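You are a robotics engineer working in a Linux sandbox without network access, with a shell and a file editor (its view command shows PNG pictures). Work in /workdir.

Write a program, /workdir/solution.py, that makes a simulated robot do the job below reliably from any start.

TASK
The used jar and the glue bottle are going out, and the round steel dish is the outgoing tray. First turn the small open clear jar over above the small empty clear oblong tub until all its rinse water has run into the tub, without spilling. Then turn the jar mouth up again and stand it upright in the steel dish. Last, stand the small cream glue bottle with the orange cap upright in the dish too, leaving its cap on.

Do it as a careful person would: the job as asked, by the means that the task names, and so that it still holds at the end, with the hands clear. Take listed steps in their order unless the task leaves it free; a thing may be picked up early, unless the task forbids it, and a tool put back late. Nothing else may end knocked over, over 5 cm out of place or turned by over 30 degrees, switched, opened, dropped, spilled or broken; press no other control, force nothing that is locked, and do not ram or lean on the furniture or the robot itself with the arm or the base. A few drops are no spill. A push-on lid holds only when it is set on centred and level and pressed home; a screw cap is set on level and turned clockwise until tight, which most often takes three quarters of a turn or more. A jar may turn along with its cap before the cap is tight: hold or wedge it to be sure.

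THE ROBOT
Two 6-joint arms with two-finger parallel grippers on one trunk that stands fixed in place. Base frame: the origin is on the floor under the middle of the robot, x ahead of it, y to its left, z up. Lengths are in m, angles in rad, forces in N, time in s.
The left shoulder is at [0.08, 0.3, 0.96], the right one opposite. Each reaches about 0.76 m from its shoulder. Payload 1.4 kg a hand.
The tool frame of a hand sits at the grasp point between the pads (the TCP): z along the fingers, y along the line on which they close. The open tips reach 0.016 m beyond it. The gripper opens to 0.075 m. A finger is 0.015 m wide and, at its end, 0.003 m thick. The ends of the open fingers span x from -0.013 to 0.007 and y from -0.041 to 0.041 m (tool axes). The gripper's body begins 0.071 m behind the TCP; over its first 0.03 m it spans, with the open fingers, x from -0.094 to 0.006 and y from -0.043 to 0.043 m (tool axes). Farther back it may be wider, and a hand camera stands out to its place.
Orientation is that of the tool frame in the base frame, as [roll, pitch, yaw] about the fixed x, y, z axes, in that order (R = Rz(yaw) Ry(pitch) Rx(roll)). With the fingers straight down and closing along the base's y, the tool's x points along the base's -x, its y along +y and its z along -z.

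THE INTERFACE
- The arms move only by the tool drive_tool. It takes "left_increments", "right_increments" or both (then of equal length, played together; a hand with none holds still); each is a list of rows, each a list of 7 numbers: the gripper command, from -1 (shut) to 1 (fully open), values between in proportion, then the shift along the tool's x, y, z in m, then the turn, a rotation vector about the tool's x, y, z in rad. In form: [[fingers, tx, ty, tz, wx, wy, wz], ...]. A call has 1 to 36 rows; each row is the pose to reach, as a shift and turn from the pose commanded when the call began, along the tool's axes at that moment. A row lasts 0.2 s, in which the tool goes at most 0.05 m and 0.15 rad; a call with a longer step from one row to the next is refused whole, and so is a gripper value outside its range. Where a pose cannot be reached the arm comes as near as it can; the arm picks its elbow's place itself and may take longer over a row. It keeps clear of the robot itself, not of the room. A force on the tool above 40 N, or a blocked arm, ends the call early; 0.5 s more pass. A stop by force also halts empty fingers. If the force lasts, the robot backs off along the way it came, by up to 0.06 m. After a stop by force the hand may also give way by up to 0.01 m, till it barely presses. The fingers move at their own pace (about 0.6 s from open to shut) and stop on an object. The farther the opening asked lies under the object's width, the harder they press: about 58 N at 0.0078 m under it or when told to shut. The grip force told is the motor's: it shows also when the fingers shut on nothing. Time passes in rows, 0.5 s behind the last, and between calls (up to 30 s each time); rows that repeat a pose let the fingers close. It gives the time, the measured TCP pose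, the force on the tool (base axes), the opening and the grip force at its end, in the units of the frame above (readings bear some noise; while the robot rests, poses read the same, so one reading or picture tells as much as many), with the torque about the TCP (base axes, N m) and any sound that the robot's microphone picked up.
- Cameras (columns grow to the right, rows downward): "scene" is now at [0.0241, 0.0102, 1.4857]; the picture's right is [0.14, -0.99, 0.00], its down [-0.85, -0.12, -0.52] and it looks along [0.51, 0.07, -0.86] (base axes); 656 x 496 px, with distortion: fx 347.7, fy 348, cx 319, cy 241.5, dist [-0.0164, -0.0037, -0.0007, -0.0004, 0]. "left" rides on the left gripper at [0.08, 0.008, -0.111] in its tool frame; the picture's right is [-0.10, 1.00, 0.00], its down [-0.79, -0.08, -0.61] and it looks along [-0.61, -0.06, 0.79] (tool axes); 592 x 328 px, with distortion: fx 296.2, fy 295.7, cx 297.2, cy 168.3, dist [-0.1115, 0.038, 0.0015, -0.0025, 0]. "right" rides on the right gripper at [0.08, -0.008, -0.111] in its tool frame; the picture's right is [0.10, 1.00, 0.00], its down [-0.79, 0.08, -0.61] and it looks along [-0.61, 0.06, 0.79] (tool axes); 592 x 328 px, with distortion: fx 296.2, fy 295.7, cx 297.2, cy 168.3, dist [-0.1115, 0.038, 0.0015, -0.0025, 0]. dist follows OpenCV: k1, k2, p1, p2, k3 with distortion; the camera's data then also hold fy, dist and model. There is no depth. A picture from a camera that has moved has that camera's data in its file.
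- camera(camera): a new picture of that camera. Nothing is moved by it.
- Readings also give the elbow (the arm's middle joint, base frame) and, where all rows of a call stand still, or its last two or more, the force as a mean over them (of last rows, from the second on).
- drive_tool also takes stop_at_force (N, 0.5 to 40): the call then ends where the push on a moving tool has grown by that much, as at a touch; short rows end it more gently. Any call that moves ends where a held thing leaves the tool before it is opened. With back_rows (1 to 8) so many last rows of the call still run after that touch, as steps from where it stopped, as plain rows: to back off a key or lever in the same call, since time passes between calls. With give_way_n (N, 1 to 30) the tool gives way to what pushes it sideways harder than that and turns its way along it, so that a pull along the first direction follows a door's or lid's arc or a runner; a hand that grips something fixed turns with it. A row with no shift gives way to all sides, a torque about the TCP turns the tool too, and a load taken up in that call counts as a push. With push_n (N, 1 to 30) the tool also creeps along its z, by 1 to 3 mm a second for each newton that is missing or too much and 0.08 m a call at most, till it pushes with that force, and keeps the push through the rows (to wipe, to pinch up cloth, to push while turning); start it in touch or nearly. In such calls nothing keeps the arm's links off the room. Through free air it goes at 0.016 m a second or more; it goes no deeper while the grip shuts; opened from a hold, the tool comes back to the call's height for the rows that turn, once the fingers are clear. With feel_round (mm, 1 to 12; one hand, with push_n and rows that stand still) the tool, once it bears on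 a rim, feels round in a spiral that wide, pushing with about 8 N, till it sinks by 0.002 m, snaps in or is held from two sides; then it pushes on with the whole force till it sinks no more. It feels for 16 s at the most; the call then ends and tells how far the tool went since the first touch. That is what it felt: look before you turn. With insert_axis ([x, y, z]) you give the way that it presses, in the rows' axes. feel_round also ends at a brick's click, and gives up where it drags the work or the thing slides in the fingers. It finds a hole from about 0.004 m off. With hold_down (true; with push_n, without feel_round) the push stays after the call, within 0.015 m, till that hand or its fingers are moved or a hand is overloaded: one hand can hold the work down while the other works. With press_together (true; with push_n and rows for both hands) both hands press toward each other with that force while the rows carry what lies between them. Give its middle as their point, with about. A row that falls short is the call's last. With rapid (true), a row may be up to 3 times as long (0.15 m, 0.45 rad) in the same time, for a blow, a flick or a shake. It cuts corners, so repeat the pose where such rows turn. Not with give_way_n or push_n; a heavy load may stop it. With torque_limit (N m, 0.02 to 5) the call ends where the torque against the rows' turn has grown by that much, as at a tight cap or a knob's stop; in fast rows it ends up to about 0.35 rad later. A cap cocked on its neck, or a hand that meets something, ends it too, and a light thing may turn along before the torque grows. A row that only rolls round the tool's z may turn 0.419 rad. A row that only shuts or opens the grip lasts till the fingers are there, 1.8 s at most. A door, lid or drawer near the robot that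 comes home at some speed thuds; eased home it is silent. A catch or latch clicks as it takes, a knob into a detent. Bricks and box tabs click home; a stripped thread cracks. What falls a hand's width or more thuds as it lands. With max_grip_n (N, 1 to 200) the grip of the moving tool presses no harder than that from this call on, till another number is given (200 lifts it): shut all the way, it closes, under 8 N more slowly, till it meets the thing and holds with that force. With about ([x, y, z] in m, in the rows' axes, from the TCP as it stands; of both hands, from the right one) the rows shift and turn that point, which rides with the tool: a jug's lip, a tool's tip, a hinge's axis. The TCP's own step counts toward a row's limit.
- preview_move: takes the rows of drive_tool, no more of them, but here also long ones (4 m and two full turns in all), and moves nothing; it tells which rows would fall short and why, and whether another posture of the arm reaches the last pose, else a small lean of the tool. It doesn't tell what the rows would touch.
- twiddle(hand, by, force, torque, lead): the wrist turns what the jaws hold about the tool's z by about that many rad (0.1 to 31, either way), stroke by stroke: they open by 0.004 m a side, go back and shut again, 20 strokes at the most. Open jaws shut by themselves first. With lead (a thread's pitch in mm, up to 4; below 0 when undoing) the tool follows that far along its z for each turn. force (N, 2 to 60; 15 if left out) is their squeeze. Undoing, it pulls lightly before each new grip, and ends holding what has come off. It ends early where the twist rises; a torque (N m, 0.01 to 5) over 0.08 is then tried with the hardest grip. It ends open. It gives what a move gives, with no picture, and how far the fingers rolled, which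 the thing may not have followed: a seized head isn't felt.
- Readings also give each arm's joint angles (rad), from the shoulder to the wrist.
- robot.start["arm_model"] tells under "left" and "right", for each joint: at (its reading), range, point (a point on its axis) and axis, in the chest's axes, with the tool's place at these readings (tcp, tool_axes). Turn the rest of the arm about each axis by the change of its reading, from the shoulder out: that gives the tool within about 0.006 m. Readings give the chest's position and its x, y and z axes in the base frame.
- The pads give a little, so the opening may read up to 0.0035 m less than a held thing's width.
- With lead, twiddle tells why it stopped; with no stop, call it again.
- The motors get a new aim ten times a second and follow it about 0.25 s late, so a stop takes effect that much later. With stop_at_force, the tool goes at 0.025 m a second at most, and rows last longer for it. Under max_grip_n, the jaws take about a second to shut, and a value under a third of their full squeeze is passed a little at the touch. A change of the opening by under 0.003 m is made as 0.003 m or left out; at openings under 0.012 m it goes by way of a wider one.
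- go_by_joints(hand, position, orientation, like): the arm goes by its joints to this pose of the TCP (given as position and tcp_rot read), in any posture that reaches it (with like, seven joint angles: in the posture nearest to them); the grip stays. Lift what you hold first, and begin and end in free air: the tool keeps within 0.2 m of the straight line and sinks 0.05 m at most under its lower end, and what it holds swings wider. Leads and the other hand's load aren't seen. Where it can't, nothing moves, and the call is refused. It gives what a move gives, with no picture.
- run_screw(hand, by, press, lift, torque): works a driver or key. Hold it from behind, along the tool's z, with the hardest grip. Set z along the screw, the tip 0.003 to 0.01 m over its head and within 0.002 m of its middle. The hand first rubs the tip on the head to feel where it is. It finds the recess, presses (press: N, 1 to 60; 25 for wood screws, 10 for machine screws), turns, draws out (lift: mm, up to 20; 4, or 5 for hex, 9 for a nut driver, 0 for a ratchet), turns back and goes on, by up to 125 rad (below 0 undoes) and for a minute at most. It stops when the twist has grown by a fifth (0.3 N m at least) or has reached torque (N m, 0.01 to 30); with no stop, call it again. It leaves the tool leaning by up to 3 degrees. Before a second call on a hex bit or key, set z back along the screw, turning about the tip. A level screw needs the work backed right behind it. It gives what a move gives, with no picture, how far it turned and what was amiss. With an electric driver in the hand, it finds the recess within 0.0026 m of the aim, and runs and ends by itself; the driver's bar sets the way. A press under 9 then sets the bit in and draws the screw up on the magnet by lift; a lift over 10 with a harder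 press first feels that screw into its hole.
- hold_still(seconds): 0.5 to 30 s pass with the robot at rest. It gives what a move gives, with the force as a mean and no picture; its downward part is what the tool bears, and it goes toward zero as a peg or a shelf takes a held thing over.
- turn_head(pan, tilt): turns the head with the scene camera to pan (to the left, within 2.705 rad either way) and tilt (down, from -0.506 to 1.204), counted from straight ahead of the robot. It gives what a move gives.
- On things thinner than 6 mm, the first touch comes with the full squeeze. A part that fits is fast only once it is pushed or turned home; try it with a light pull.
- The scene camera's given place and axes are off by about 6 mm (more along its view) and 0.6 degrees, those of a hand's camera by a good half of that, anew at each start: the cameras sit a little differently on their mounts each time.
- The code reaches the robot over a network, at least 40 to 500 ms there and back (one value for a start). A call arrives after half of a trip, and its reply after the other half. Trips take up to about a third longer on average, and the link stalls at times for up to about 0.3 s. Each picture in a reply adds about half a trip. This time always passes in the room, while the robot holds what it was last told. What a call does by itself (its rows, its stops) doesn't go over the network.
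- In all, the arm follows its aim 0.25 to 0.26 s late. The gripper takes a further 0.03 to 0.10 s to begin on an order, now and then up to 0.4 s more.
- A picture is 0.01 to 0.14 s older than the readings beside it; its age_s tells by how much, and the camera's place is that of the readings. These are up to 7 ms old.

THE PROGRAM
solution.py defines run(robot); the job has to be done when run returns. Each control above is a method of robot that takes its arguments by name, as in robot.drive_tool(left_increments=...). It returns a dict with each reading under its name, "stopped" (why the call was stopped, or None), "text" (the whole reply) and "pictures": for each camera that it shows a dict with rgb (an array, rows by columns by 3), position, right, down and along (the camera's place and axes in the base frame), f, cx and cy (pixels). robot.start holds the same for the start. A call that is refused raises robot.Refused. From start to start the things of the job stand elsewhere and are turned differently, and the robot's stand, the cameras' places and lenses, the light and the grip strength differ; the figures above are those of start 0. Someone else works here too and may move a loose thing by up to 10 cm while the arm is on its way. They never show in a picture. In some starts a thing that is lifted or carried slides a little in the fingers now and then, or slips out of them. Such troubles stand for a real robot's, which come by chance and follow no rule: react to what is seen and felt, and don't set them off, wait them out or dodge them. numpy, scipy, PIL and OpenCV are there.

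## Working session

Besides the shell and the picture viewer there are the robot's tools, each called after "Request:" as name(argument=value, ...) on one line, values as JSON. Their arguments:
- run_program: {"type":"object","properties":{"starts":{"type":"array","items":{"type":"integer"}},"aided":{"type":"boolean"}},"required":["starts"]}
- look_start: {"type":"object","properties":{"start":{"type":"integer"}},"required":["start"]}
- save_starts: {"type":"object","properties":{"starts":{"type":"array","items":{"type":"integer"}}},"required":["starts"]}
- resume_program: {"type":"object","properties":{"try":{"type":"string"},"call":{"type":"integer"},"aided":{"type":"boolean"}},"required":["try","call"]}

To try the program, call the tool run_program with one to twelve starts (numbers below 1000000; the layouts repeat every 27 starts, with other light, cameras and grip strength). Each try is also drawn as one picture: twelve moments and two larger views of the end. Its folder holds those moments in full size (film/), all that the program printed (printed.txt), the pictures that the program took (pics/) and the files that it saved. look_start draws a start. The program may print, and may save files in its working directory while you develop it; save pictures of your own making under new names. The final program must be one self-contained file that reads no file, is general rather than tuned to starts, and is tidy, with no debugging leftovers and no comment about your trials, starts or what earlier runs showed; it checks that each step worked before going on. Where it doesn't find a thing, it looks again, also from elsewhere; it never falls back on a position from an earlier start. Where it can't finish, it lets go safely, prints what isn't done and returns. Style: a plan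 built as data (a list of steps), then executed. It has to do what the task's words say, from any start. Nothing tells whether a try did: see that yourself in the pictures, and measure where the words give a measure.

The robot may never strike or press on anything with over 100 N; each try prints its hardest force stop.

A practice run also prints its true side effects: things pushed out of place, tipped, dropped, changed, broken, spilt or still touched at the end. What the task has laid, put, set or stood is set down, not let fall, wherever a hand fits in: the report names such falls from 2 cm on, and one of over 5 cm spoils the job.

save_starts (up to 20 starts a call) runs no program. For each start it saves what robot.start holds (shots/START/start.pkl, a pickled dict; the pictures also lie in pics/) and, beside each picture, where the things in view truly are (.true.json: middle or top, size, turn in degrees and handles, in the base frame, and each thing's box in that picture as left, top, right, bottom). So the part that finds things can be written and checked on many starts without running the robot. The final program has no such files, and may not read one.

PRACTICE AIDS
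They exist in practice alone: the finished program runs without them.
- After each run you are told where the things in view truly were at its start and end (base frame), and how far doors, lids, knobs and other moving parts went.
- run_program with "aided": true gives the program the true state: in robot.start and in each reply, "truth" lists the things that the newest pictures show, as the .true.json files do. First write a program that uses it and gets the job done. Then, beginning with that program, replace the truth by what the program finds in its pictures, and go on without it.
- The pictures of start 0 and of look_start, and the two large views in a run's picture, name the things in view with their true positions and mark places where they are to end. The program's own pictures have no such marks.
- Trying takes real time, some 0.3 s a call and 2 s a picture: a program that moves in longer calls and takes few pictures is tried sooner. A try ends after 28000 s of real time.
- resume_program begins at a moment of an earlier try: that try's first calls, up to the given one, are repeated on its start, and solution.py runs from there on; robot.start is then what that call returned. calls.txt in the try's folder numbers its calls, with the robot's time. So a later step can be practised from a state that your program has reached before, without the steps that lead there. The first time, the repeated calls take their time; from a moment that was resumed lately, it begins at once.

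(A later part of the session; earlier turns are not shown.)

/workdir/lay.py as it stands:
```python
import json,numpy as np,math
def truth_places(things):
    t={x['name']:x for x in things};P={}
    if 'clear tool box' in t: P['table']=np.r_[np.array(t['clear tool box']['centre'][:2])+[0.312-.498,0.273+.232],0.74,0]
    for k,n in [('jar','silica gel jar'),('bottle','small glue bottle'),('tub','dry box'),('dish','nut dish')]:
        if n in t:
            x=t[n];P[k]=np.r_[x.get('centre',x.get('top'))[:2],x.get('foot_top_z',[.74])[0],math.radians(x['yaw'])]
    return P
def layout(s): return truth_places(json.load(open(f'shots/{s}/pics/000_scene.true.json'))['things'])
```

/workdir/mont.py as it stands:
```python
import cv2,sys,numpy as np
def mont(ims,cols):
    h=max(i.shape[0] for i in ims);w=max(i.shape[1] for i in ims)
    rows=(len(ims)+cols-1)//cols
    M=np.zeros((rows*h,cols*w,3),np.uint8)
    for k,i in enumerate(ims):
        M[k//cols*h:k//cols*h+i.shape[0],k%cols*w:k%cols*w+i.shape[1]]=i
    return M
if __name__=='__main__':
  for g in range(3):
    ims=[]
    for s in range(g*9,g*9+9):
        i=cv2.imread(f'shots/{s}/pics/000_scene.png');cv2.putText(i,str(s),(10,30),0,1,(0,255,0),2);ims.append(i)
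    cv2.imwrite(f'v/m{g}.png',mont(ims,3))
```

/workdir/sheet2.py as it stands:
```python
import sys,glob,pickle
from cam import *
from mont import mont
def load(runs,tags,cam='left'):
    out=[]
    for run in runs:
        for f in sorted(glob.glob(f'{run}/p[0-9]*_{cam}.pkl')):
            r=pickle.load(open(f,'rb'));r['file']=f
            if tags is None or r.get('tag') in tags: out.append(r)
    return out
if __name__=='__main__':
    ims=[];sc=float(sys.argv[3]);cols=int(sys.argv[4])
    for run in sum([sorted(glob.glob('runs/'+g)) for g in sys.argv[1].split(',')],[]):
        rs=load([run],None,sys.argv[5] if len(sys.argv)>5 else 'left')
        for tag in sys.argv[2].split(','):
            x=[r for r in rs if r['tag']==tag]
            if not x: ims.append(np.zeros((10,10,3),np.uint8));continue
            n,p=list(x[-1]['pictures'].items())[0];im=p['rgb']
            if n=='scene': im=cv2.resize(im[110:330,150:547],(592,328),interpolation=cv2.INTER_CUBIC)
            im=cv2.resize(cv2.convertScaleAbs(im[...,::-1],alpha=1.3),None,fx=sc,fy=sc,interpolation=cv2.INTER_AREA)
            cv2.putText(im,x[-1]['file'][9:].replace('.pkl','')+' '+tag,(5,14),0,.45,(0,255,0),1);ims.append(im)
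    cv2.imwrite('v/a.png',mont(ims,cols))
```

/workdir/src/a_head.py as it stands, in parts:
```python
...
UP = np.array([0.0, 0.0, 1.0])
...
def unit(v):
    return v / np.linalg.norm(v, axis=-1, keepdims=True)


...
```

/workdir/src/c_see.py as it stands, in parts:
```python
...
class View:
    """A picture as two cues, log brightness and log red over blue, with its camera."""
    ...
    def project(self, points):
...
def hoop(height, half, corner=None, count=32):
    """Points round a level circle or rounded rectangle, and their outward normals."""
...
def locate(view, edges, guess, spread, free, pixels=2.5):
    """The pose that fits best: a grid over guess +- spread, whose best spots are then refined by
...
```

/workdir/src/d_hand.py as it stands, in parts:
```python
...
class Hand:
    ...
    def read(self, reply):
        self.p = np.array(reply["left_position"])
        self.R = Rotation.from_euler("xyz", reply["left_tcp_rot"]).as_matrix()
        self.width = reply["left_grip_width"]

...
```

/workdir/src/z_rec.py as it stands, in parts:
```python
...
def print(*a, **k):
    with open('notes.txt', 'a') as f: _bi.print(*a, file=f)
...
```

View /workdir/v/a.png

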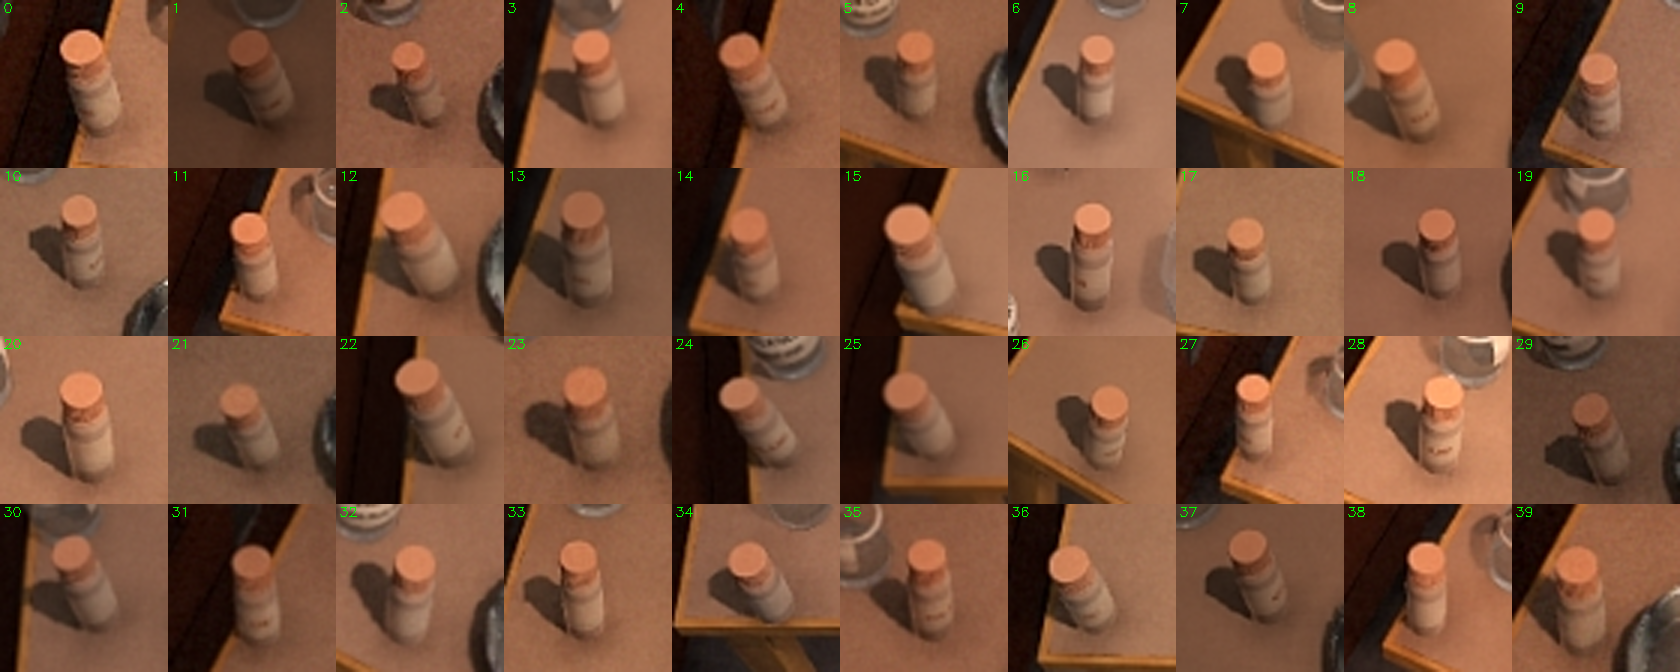

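```bash
cd /workdir && cat > t8.py <<'E'
exec(''.join(open(f'src/{f}.py').read() for f in ['a_head','b_arm','c_see']))
import pickle,sys
from lay import *
np.set_printoptions(precision=3,suppress=True,linewidth=220)
rows={}
for s in range(100):
    st=pickle.load(open(f'shots/{s}/start.pkl','rb'));pic=st['pictures']['scene'];v=View(pic);P=layout(s)
    rgb=cv2.GaussianBlur(pic['rgb'].astype(np.float32),(0,0),.8)+6
    L=np.log(rgb);C=np.dstack([np.log(rgb.mean(2)),L[...,0]-L[...,1],L[...,1]-L[...,2]])
    def S(p): return cv2.remap(C,v.project(np.array(p)[None]),None,cv2.INTER_LINEAR)[0]
    g=np.stack(np.meshgrid(np.linspace(.02,.4,20),np.linspace(-.36,-.02,20)),-1).reshape(-1,2)+P['table'][:2]
    T=np.median(S(np.c_[g,np.full(len(g),.74)]),0)
    rows.setdefault('table',[]).append(T)
    b,_=locate(v,FROM_AFAR['bottle'],np.r_[P['bottle'][:3],0,0,0],(.012,.012,0,0,0,0),(.004,.004,0,0,0,0))
    ring=hoop(0,1.,count=8)[0]
    rows.setdefault('cap',[]).append(np.median(S(b[:3]+UP*.113+ring*.006),0)-T)
    to=unit((v.p-b[:3])*(1,1,0))
    rows.setdefault('capside',[]).append(np.median(S(b[:3]+to*.015+UP*np.linspace(.094,.106,5)[:,None]),0)-T)
    rows.setdefault('body',[]).append(np.median(S(b[:3]+to*.017+UP*np.linspace(.02,.07,8)[:,None]),0)-T)
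    rows.setdefault('dishfloor',[]).append(np.median(S(P['dish'][:3]*(1,1,0)+UP*.754+ring*.025),0)-T)
    rows.setdefault('tub',[]).append(np.median(S(P['tub'][:3]+UP*.03+ring*.02),0)-T)
    rows.setdefault('jar',[]).append(np.median(S(P['jar'][:3]+UP*.03+ring*.015),0)-T)
    rows.setdefault('pack',[]).append(np.median(S(P['table'][:3]+(.366,-.095,.018)+ring*.01),0)-T)
    rows.setdefault('tablespread',[]).append(np.percentile(S(np.c_[g,np.full(len(g),.74)]),85,axis=0)-T)
for k,r in rows.items():
    r=np.array(r);print(k,*[np.percentile(r[:,i],[2,16,50,84,98]) for i in range(3)])
E
python3 t8.py
```

```text
table [4.495 4.601 4.736 4.856 4.999] [0.306 0.336 0.371 0.392 0.424] [0.228 0.255 0.282 0.304 0.323]
cap [0.142 0.188 0.226 0.274 0.29 ] [0.047 0.105 0.12  0.13  0.144] [0.057 0.077 0.085 0.091 0.103]
capside [-0.343 -0.19  -0.105 -0.025  0.026] [0.055 0.093 0.145 0.175 0.191] [0.021 0.05  0.085 0.109 0.148]
body [-0.261 -0.072 -0.007  0.049  0.096] [-0.108 -0.074 -0.056 -0.03  -0.008] [-0.056 -0.036 -0.023 -0.002  0.02 ]
dishfloor [-0.241 -0.09   0.019  0.123  0.232] [-0.272 -0.242 -0.218 -0.186 -0.154] [-0.201 -0.182 -0.161 -0.144 -0.132]
tub [0.017 0.054 0.113 0.159 0.237] [-0.12  -0.107 -0.088 -0.066 -0.05 ] [-0.113 -0.097 -0.082 -0.064 -0.047]
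jar [-0.289 -0.217 -0.086  0.098  0.164] [-0.145 -0.117 -0.105 -0.092 -0.067] [-0.109 -0.088 -0.073 -0.058 -0.044]
pack [-0.382 -0.305 -0.128 -0.04  -0.011] [0.038 0.203 0.276 0.418 0.476] [0.12  0.207 0.275 0.418 0.689]
tablespread [0.07  0.088 0.109 0.138 0.175] [0.022 0.025 0.032 0.04  0.052] [0.012 0.016 0.022 0.03  0.038]
```

```bash
cd /workdir && python3 sheet2.py '010_start3,010_start5,010_start7,010_start8' 'jar lifted,pre-pour,mid pour,end pour' 0.7 4; cp v/a.png v/b.png;  python3 sheet2.py '010_start3,010_start5,010_start7,010_start8' 'before pour,pre-pour,mid pour,end pour' 0.7 4 scene
```

```text
(no output)
```

View /workdir/v/b.png

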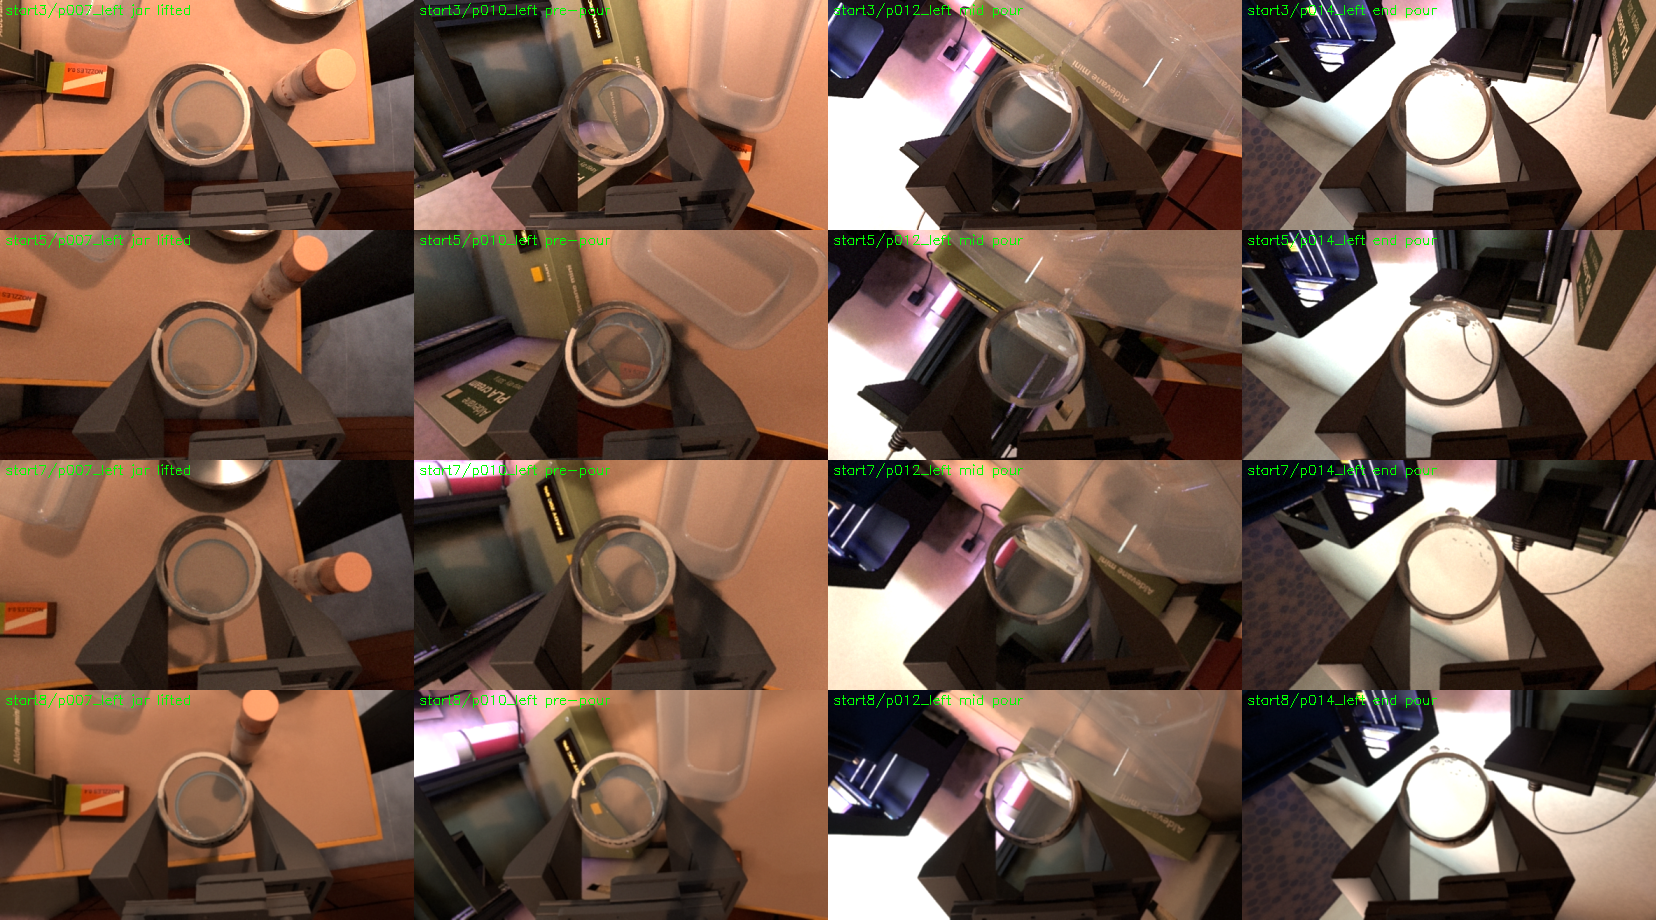

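View /workdir/v/a.png

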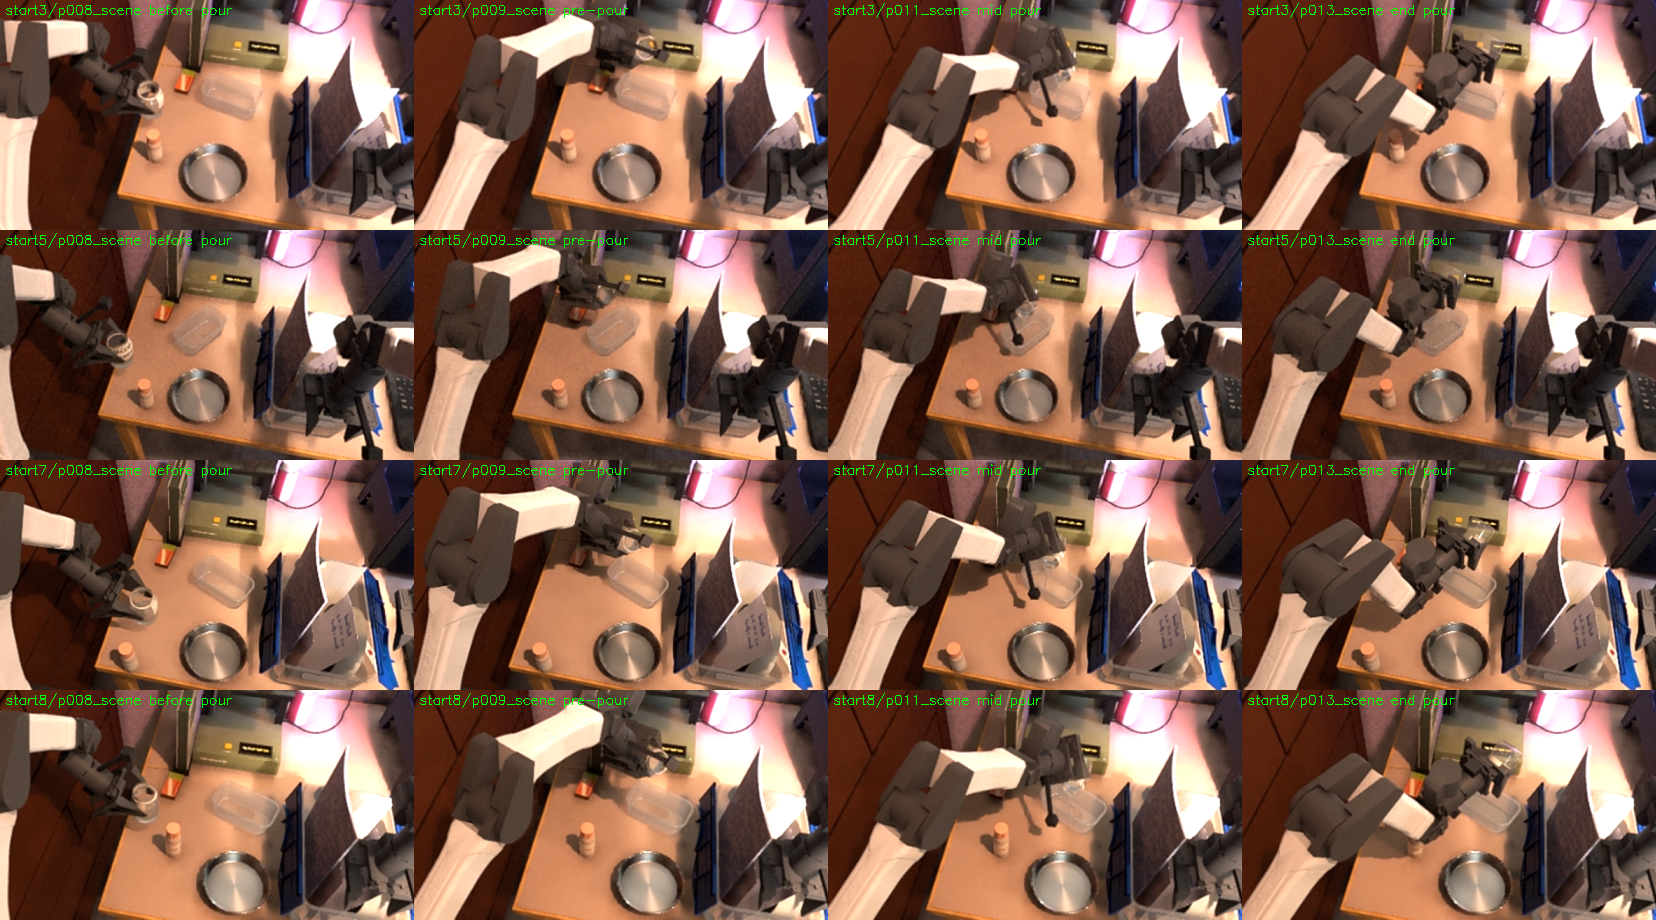

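```bash
cd /workdir && python3 - <<'E'
import sheet2,glob,cv2,numpy as np
from mont import mont
ims=[]
for r in ['runs/010_start3','runs/010_start5','runs/010_start7','runs/010_start8']:
    rs=sheet2.load([r],None)
    for t in ['jar lifted','end pour','jar dish 0.1','jar left']:
        x=[a for a in rs if a['tag']==t]
        if not x: ims.append(np.zeros((10,10,3),np.uint8));continue
        im=x[-1]['pictures']['left']['rgb'][50:270,190:410,::-1]
        im=cv2.resize(im,None,fx=1.7,fy=1.7,interpolation=cv2.INTER_CUBIC);cv2.putText(im,r[9:]+t,(3,12),0,.45,(0,255,0),1);ims.append(im)
cv2.imwrite('v/a.png',mont(ims,4))
E
```

```text
(no output)
```

View /workdir/v/a.png

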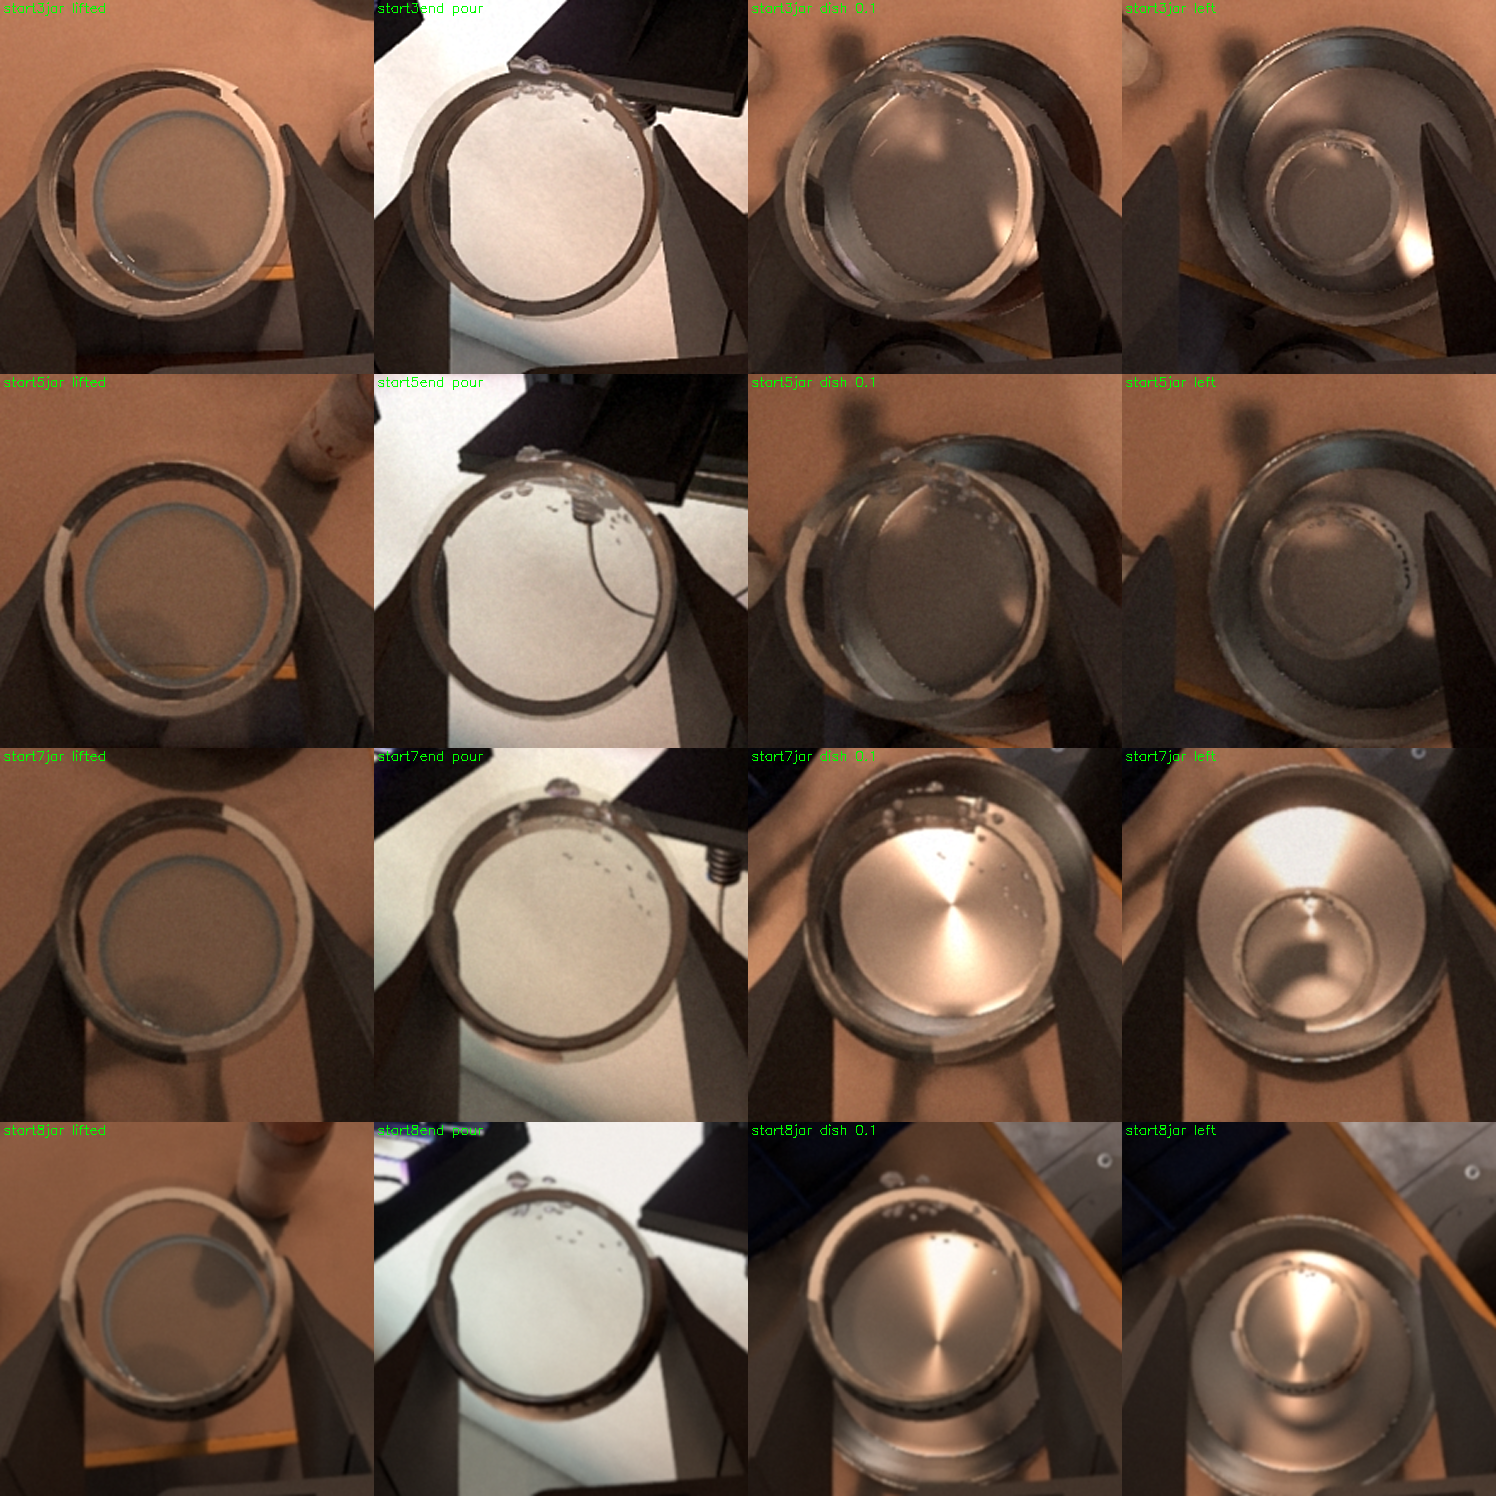

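```bash
cd /workdir && grep -h "bottle merit" runs/010_*/notes.txt | head -12; python3 sheet2.py '010_start3,010_start5,010_start7,010_start8,010_start6' 'bottle 0.1,bottle 0,bottle lifted,bottle dish 0.045' 0.68 4
```

```text
bottle merit 0.013 pitch 90
bottle merit 0.0125 pitch 90
bottle merit 0.0132 pitch 75
bottle merit 0.0138 pitch 75
bottle merit 0.0118 pitch 75
bottle merit 0.0139 pitch 105
bottle merit 0.0113 pitch 90
bottle merit 0.0128 pitch 90
```

View /workdir/v/a.png

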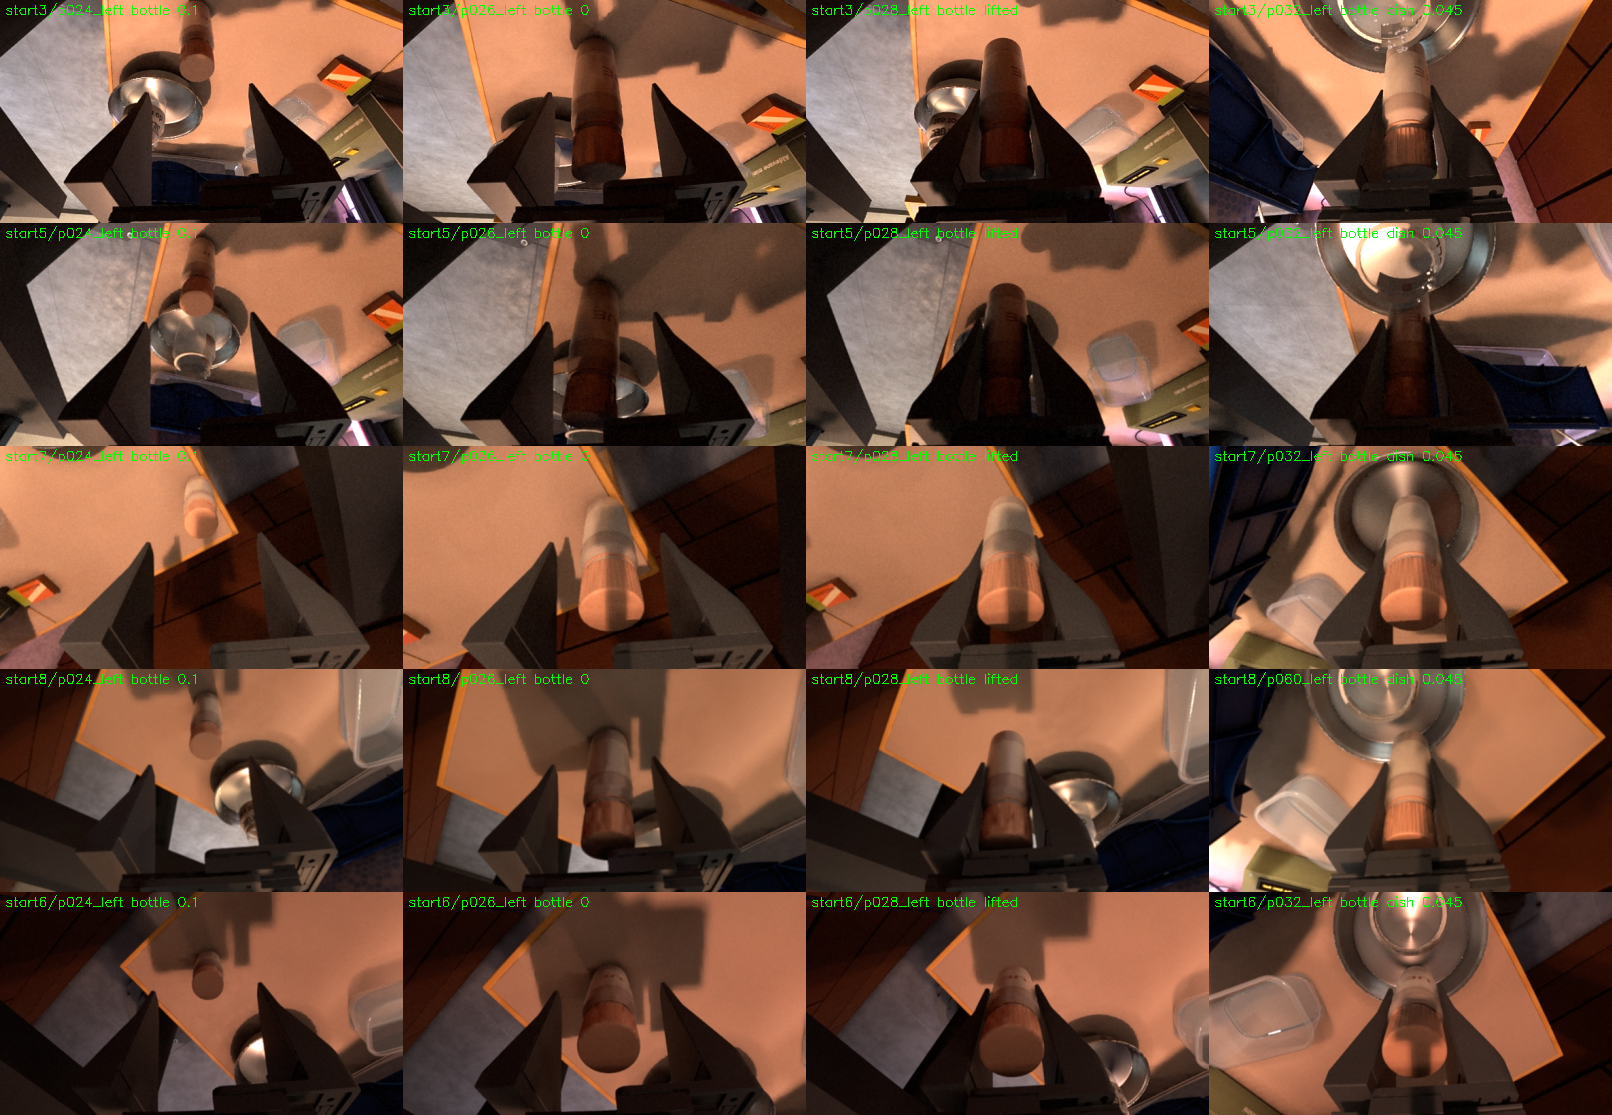

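```bash
cd /workdir && cat > t9.py <<'E'
exec(''.join(open(f'src/{f}.py').read() for f in ['a_head','b_arm','c_see']))
import pickle,sys,sheet2,glob
np.set_printoptions(precision=4,suppress=True,linewidth=220)
rs=sheet2.load(sorted(glob.glob('runs/01[01]_*')),['jar 0.1'])
seen={}
for r in rs: seen.setdefault(r['file'].split('/')[1].split('_')[1],r)
acc=0
for k,r in seen.items():
    pic=r['pictures']['left'];R=Rotation.from_euler('xyz',r['read']['left_tcp_rot']).as_matrix()
    print(k,R.T@(np.array(pic['position'])-r['read']['left_position']),R.T@pic['along'],R.T@pic['right'],pic['f'],pic['cx'],pic['cy'],pic['rgb'].shape,r['read']['left_grip_width'])
r=seen['start10'];im=r['pictures']['left']['rgb'][...,::-1]
cv2.imwrite('v/a.png',cv2.resize(cv2.convertScaleAbs(im,alpha=2.0),None,fx=2.5,fy=2.5,interpolation=cv2.INTER_CUBIC))
E
python3 t9.py
```

```text
start10 [ 0.0797  0.0078 -0.1101] [-0.6096 -0.0612  0.7904] [-0.0991  0.9951  0.0007] 296.2 297.2 168.3 (328, 592, 3) 0.075
start11 [ 0.0791  0.008  -0.1095] [-0.6089 -0.0595  0.791 ] [-0.0984  0.9951 -0.0008] 296.2 297.2 168.3 (328, 592, 3) 0.075
start12 [ 0.0795  0.0078 -0.1096] [-0.6095 -0.0586  0.7906] [-0.0983  0.9951 -0.0021] 296.2 297.2 168.3 (328, 592, 3) 0.075
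start2 [ 0.0796  0.0082 -0.1098] [-0.6084 -0.0598  0.7915] [-0.0983  0.9951 -0.0004] 296.2 297.2 168.3 (328, 592, 3) 0.0749
start3 [ 0.0798  0.0083 -0.1101] [-0.61   -0.0616  0.79  ] [-0.0996  0.995   0.0006] 296.2 297.2 168.3 (328, 592, 3) 0.0749
start5 [ 0.0793  0.0083 -0.1096] [-0.6094 -0.059   0.7907] [-0.0957  0.9954  0.0005] 296.2 297.2 168.3 (328, 592, 3) 0.075
start6 [ 0.0797  0.0079 -0.1094] [-0.6087 -0.0587  0.7912] [-0.0973  0.9952 -0.001 ] 296.2 297.2 168.3 (328, 592, 3) 0.0749
start7 [ 0.0794  0.0079 -0.1094] [-0.6093 -0.0602  0.7907] [-0.0981  0.9952  0.0003] 296.2 297.2 168.3 (328, 592, 3) 0.0749
start8 [ 0.0789  0.008  -0.1093] [-0.6079 -0.0589  0.7919] [-0.0996  0.995  -0.0023] 296.2 297.2 168.3 (328, 592, 3) 0.075
start9 [ 0.0789  0.008  -0.1097] [-0.6089 -0.0601  0.791 ] [-0.098   0.9952  0.0003] 296.2 297.2 168.3 (328, 592, 3) 0.075
```

View /workdir/v/a.png

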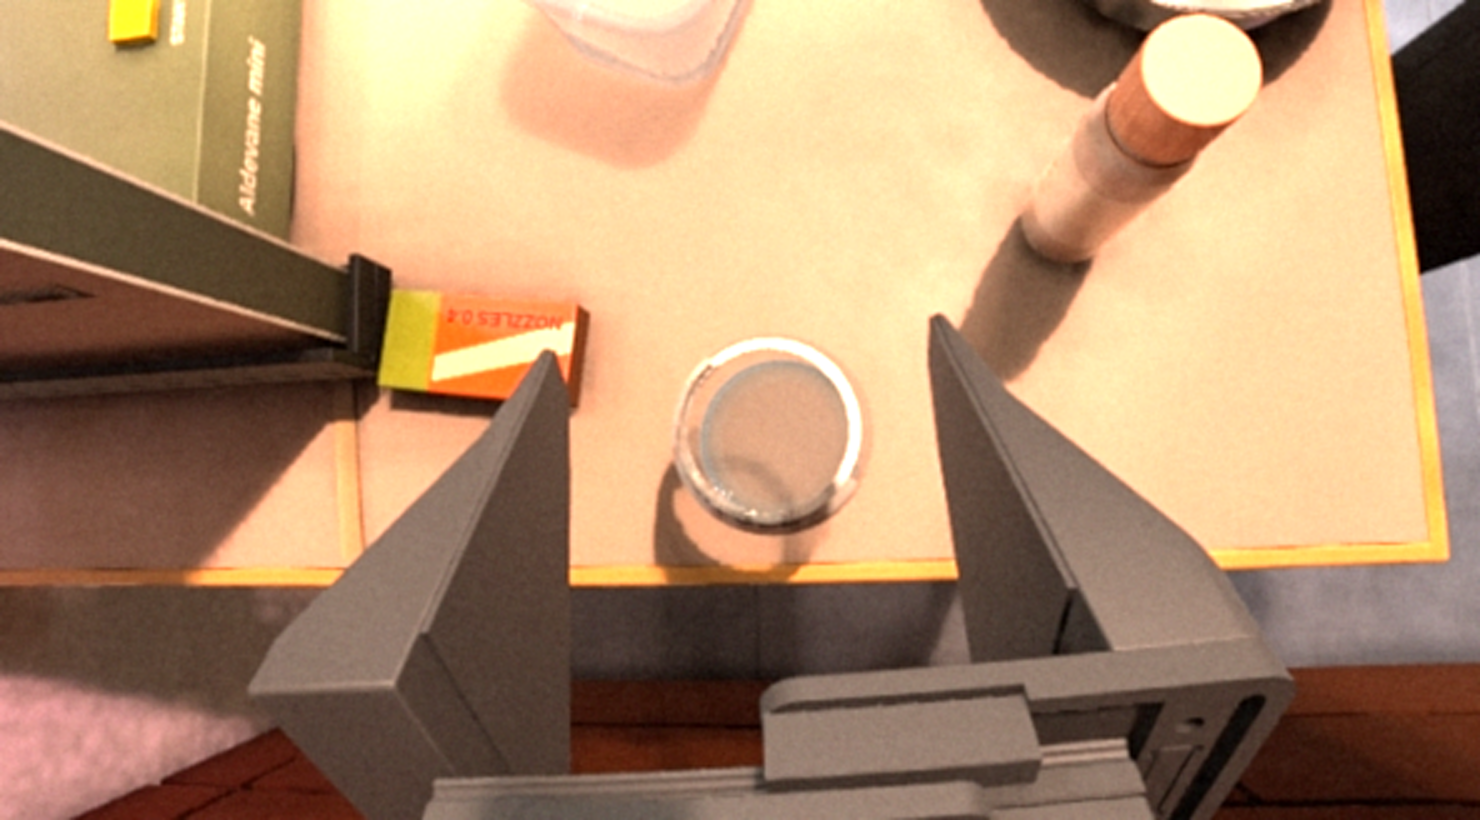

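```bash
cd /workdir && cat > t10.py <<'E'
exec(''.join(open(f'src/{f}.py').read() for f in ['a_head','b_arm','c_see']))
import pickle,sys,sheet2,glob
from scipy.optimize import least_squares
np.set_printoptions(precision=4,suppress=True,linewidth=220)
r=sheet2.load(['runs/010_start10'],['jar 0.1'])[0]
v=View(r['pictures']['left']);R=Rotation.from_euler('xyz',r['read']['left_tcp_rot']).as_matrix();v.p=R.T@(v.p-r['read']['left_position']);v.R=R.T@v.R
def pr(x):
    l=(x-v.p)@v.R;K=np.array([[v.focal[0],0,v.centre[0]],[0,v.focal[1],v.centre[1]],[0,0,1]])
    return cv2.projectPoints(l[None],np.zeros(3),np.zeros(3),K,np.array(v.dist))[0].ravel()
def tri(a,b):
    s=least_squares(lambda x:np.r_[pr(x*(1,-1,1))-np.array(a)/2.5+.3,pr(x)-np.array(b)/2.5+.3],[0,.04,0]);return s.x,s.fun
print('tip',tri((549,351),(937,315)))
print('kink',tri((492,425),(1003,385)))
print('knee',tri((282,635),(1205,550)), tri((282,635),(1240,600)))
print('pad back',tri((427,632),(1073,587)))
print('corner',tri((250,690),(1292,680)))
def on(a,y):
    s=least_squares(lambda x:pr(np.array([x[0],y,x[1]]))-np.array(a)/2.5+.3,[0,0]);return s.x
for a,y in [((569,400),-1),((570,550),-1),((570,760),-1),((929,360),1),((948,520),1),((971,660),1)]: print(a,on(a,y*.0375))
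def onx(a,x0):
    s=least_squares(lambda x:pr(np.array([x0,x[0],x[1]]))-np.array(a)/2.5+.3,[0,0]);return s.x
for a in [(762,690),(1270,650),(435,778),(762,770),(282,635),(250,690),(380,540),(1110,465),(1205,550),(1292,680)]: print(a,onx(a,.007))
E
python3 t10.py
```

```text
tip (array([0.0088, 0.0367, 0.0092]), array([-0.0589, -0.6386,  0.0478,  0.6214]))
kink (array([ 0.0038,  0.045 , -0.007 ]), array([ 0.0086,  0.105 , -0.0078, -0.1011]))
knee (array([ 0.0197,  0.0494, -0.0618]), array([-0.2161, -5.3303,  0.4402,  4.9281])) (array([ 0.0015,  0.0642, -0.0517]), array([ 0.1814,  5.2223, -0.4408, -4.8343]))
pad back (array([ 0.0039,  0.0419, -0.0515]), array([-0.036 , -0.8579,  0.0691,  0.813 ]))
corner (array([-0.0082,  0.0722, -0.0563]), array([ 0.2254, 10.4392, -0.8863, -9.5972]))
(569, 400) [-0.0067  0.014 ]
(570, 550) [-0.026  -0.0103]
(570, 760) [-0.0487 -0.0425]
(929, 360) [-0.0061  0.0171]
(948, 520) [-0.0274 -0.008 ]
(971, 660) [-0.0386 -0.0326]
(762, 690) [ 0.0026 -0.0645]
(1270, 650) [ 0.0593 -0.0646]
(435, 778) [-0.0324 -0.0735]
(762, 770) [ 0.0024 -0.0737]
(282, 635) [-0.0603 -0.0538]
(250, 690) [-0.0604 -0.062 ]
(380, 540) [-0.0529 -0.0373]
(1110, 465) [ 0.0532 -0.0326]
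(1205, 550) [ 0.059  -0.0496]
(1292, 680) [ 0.0597 -0.0684]
```

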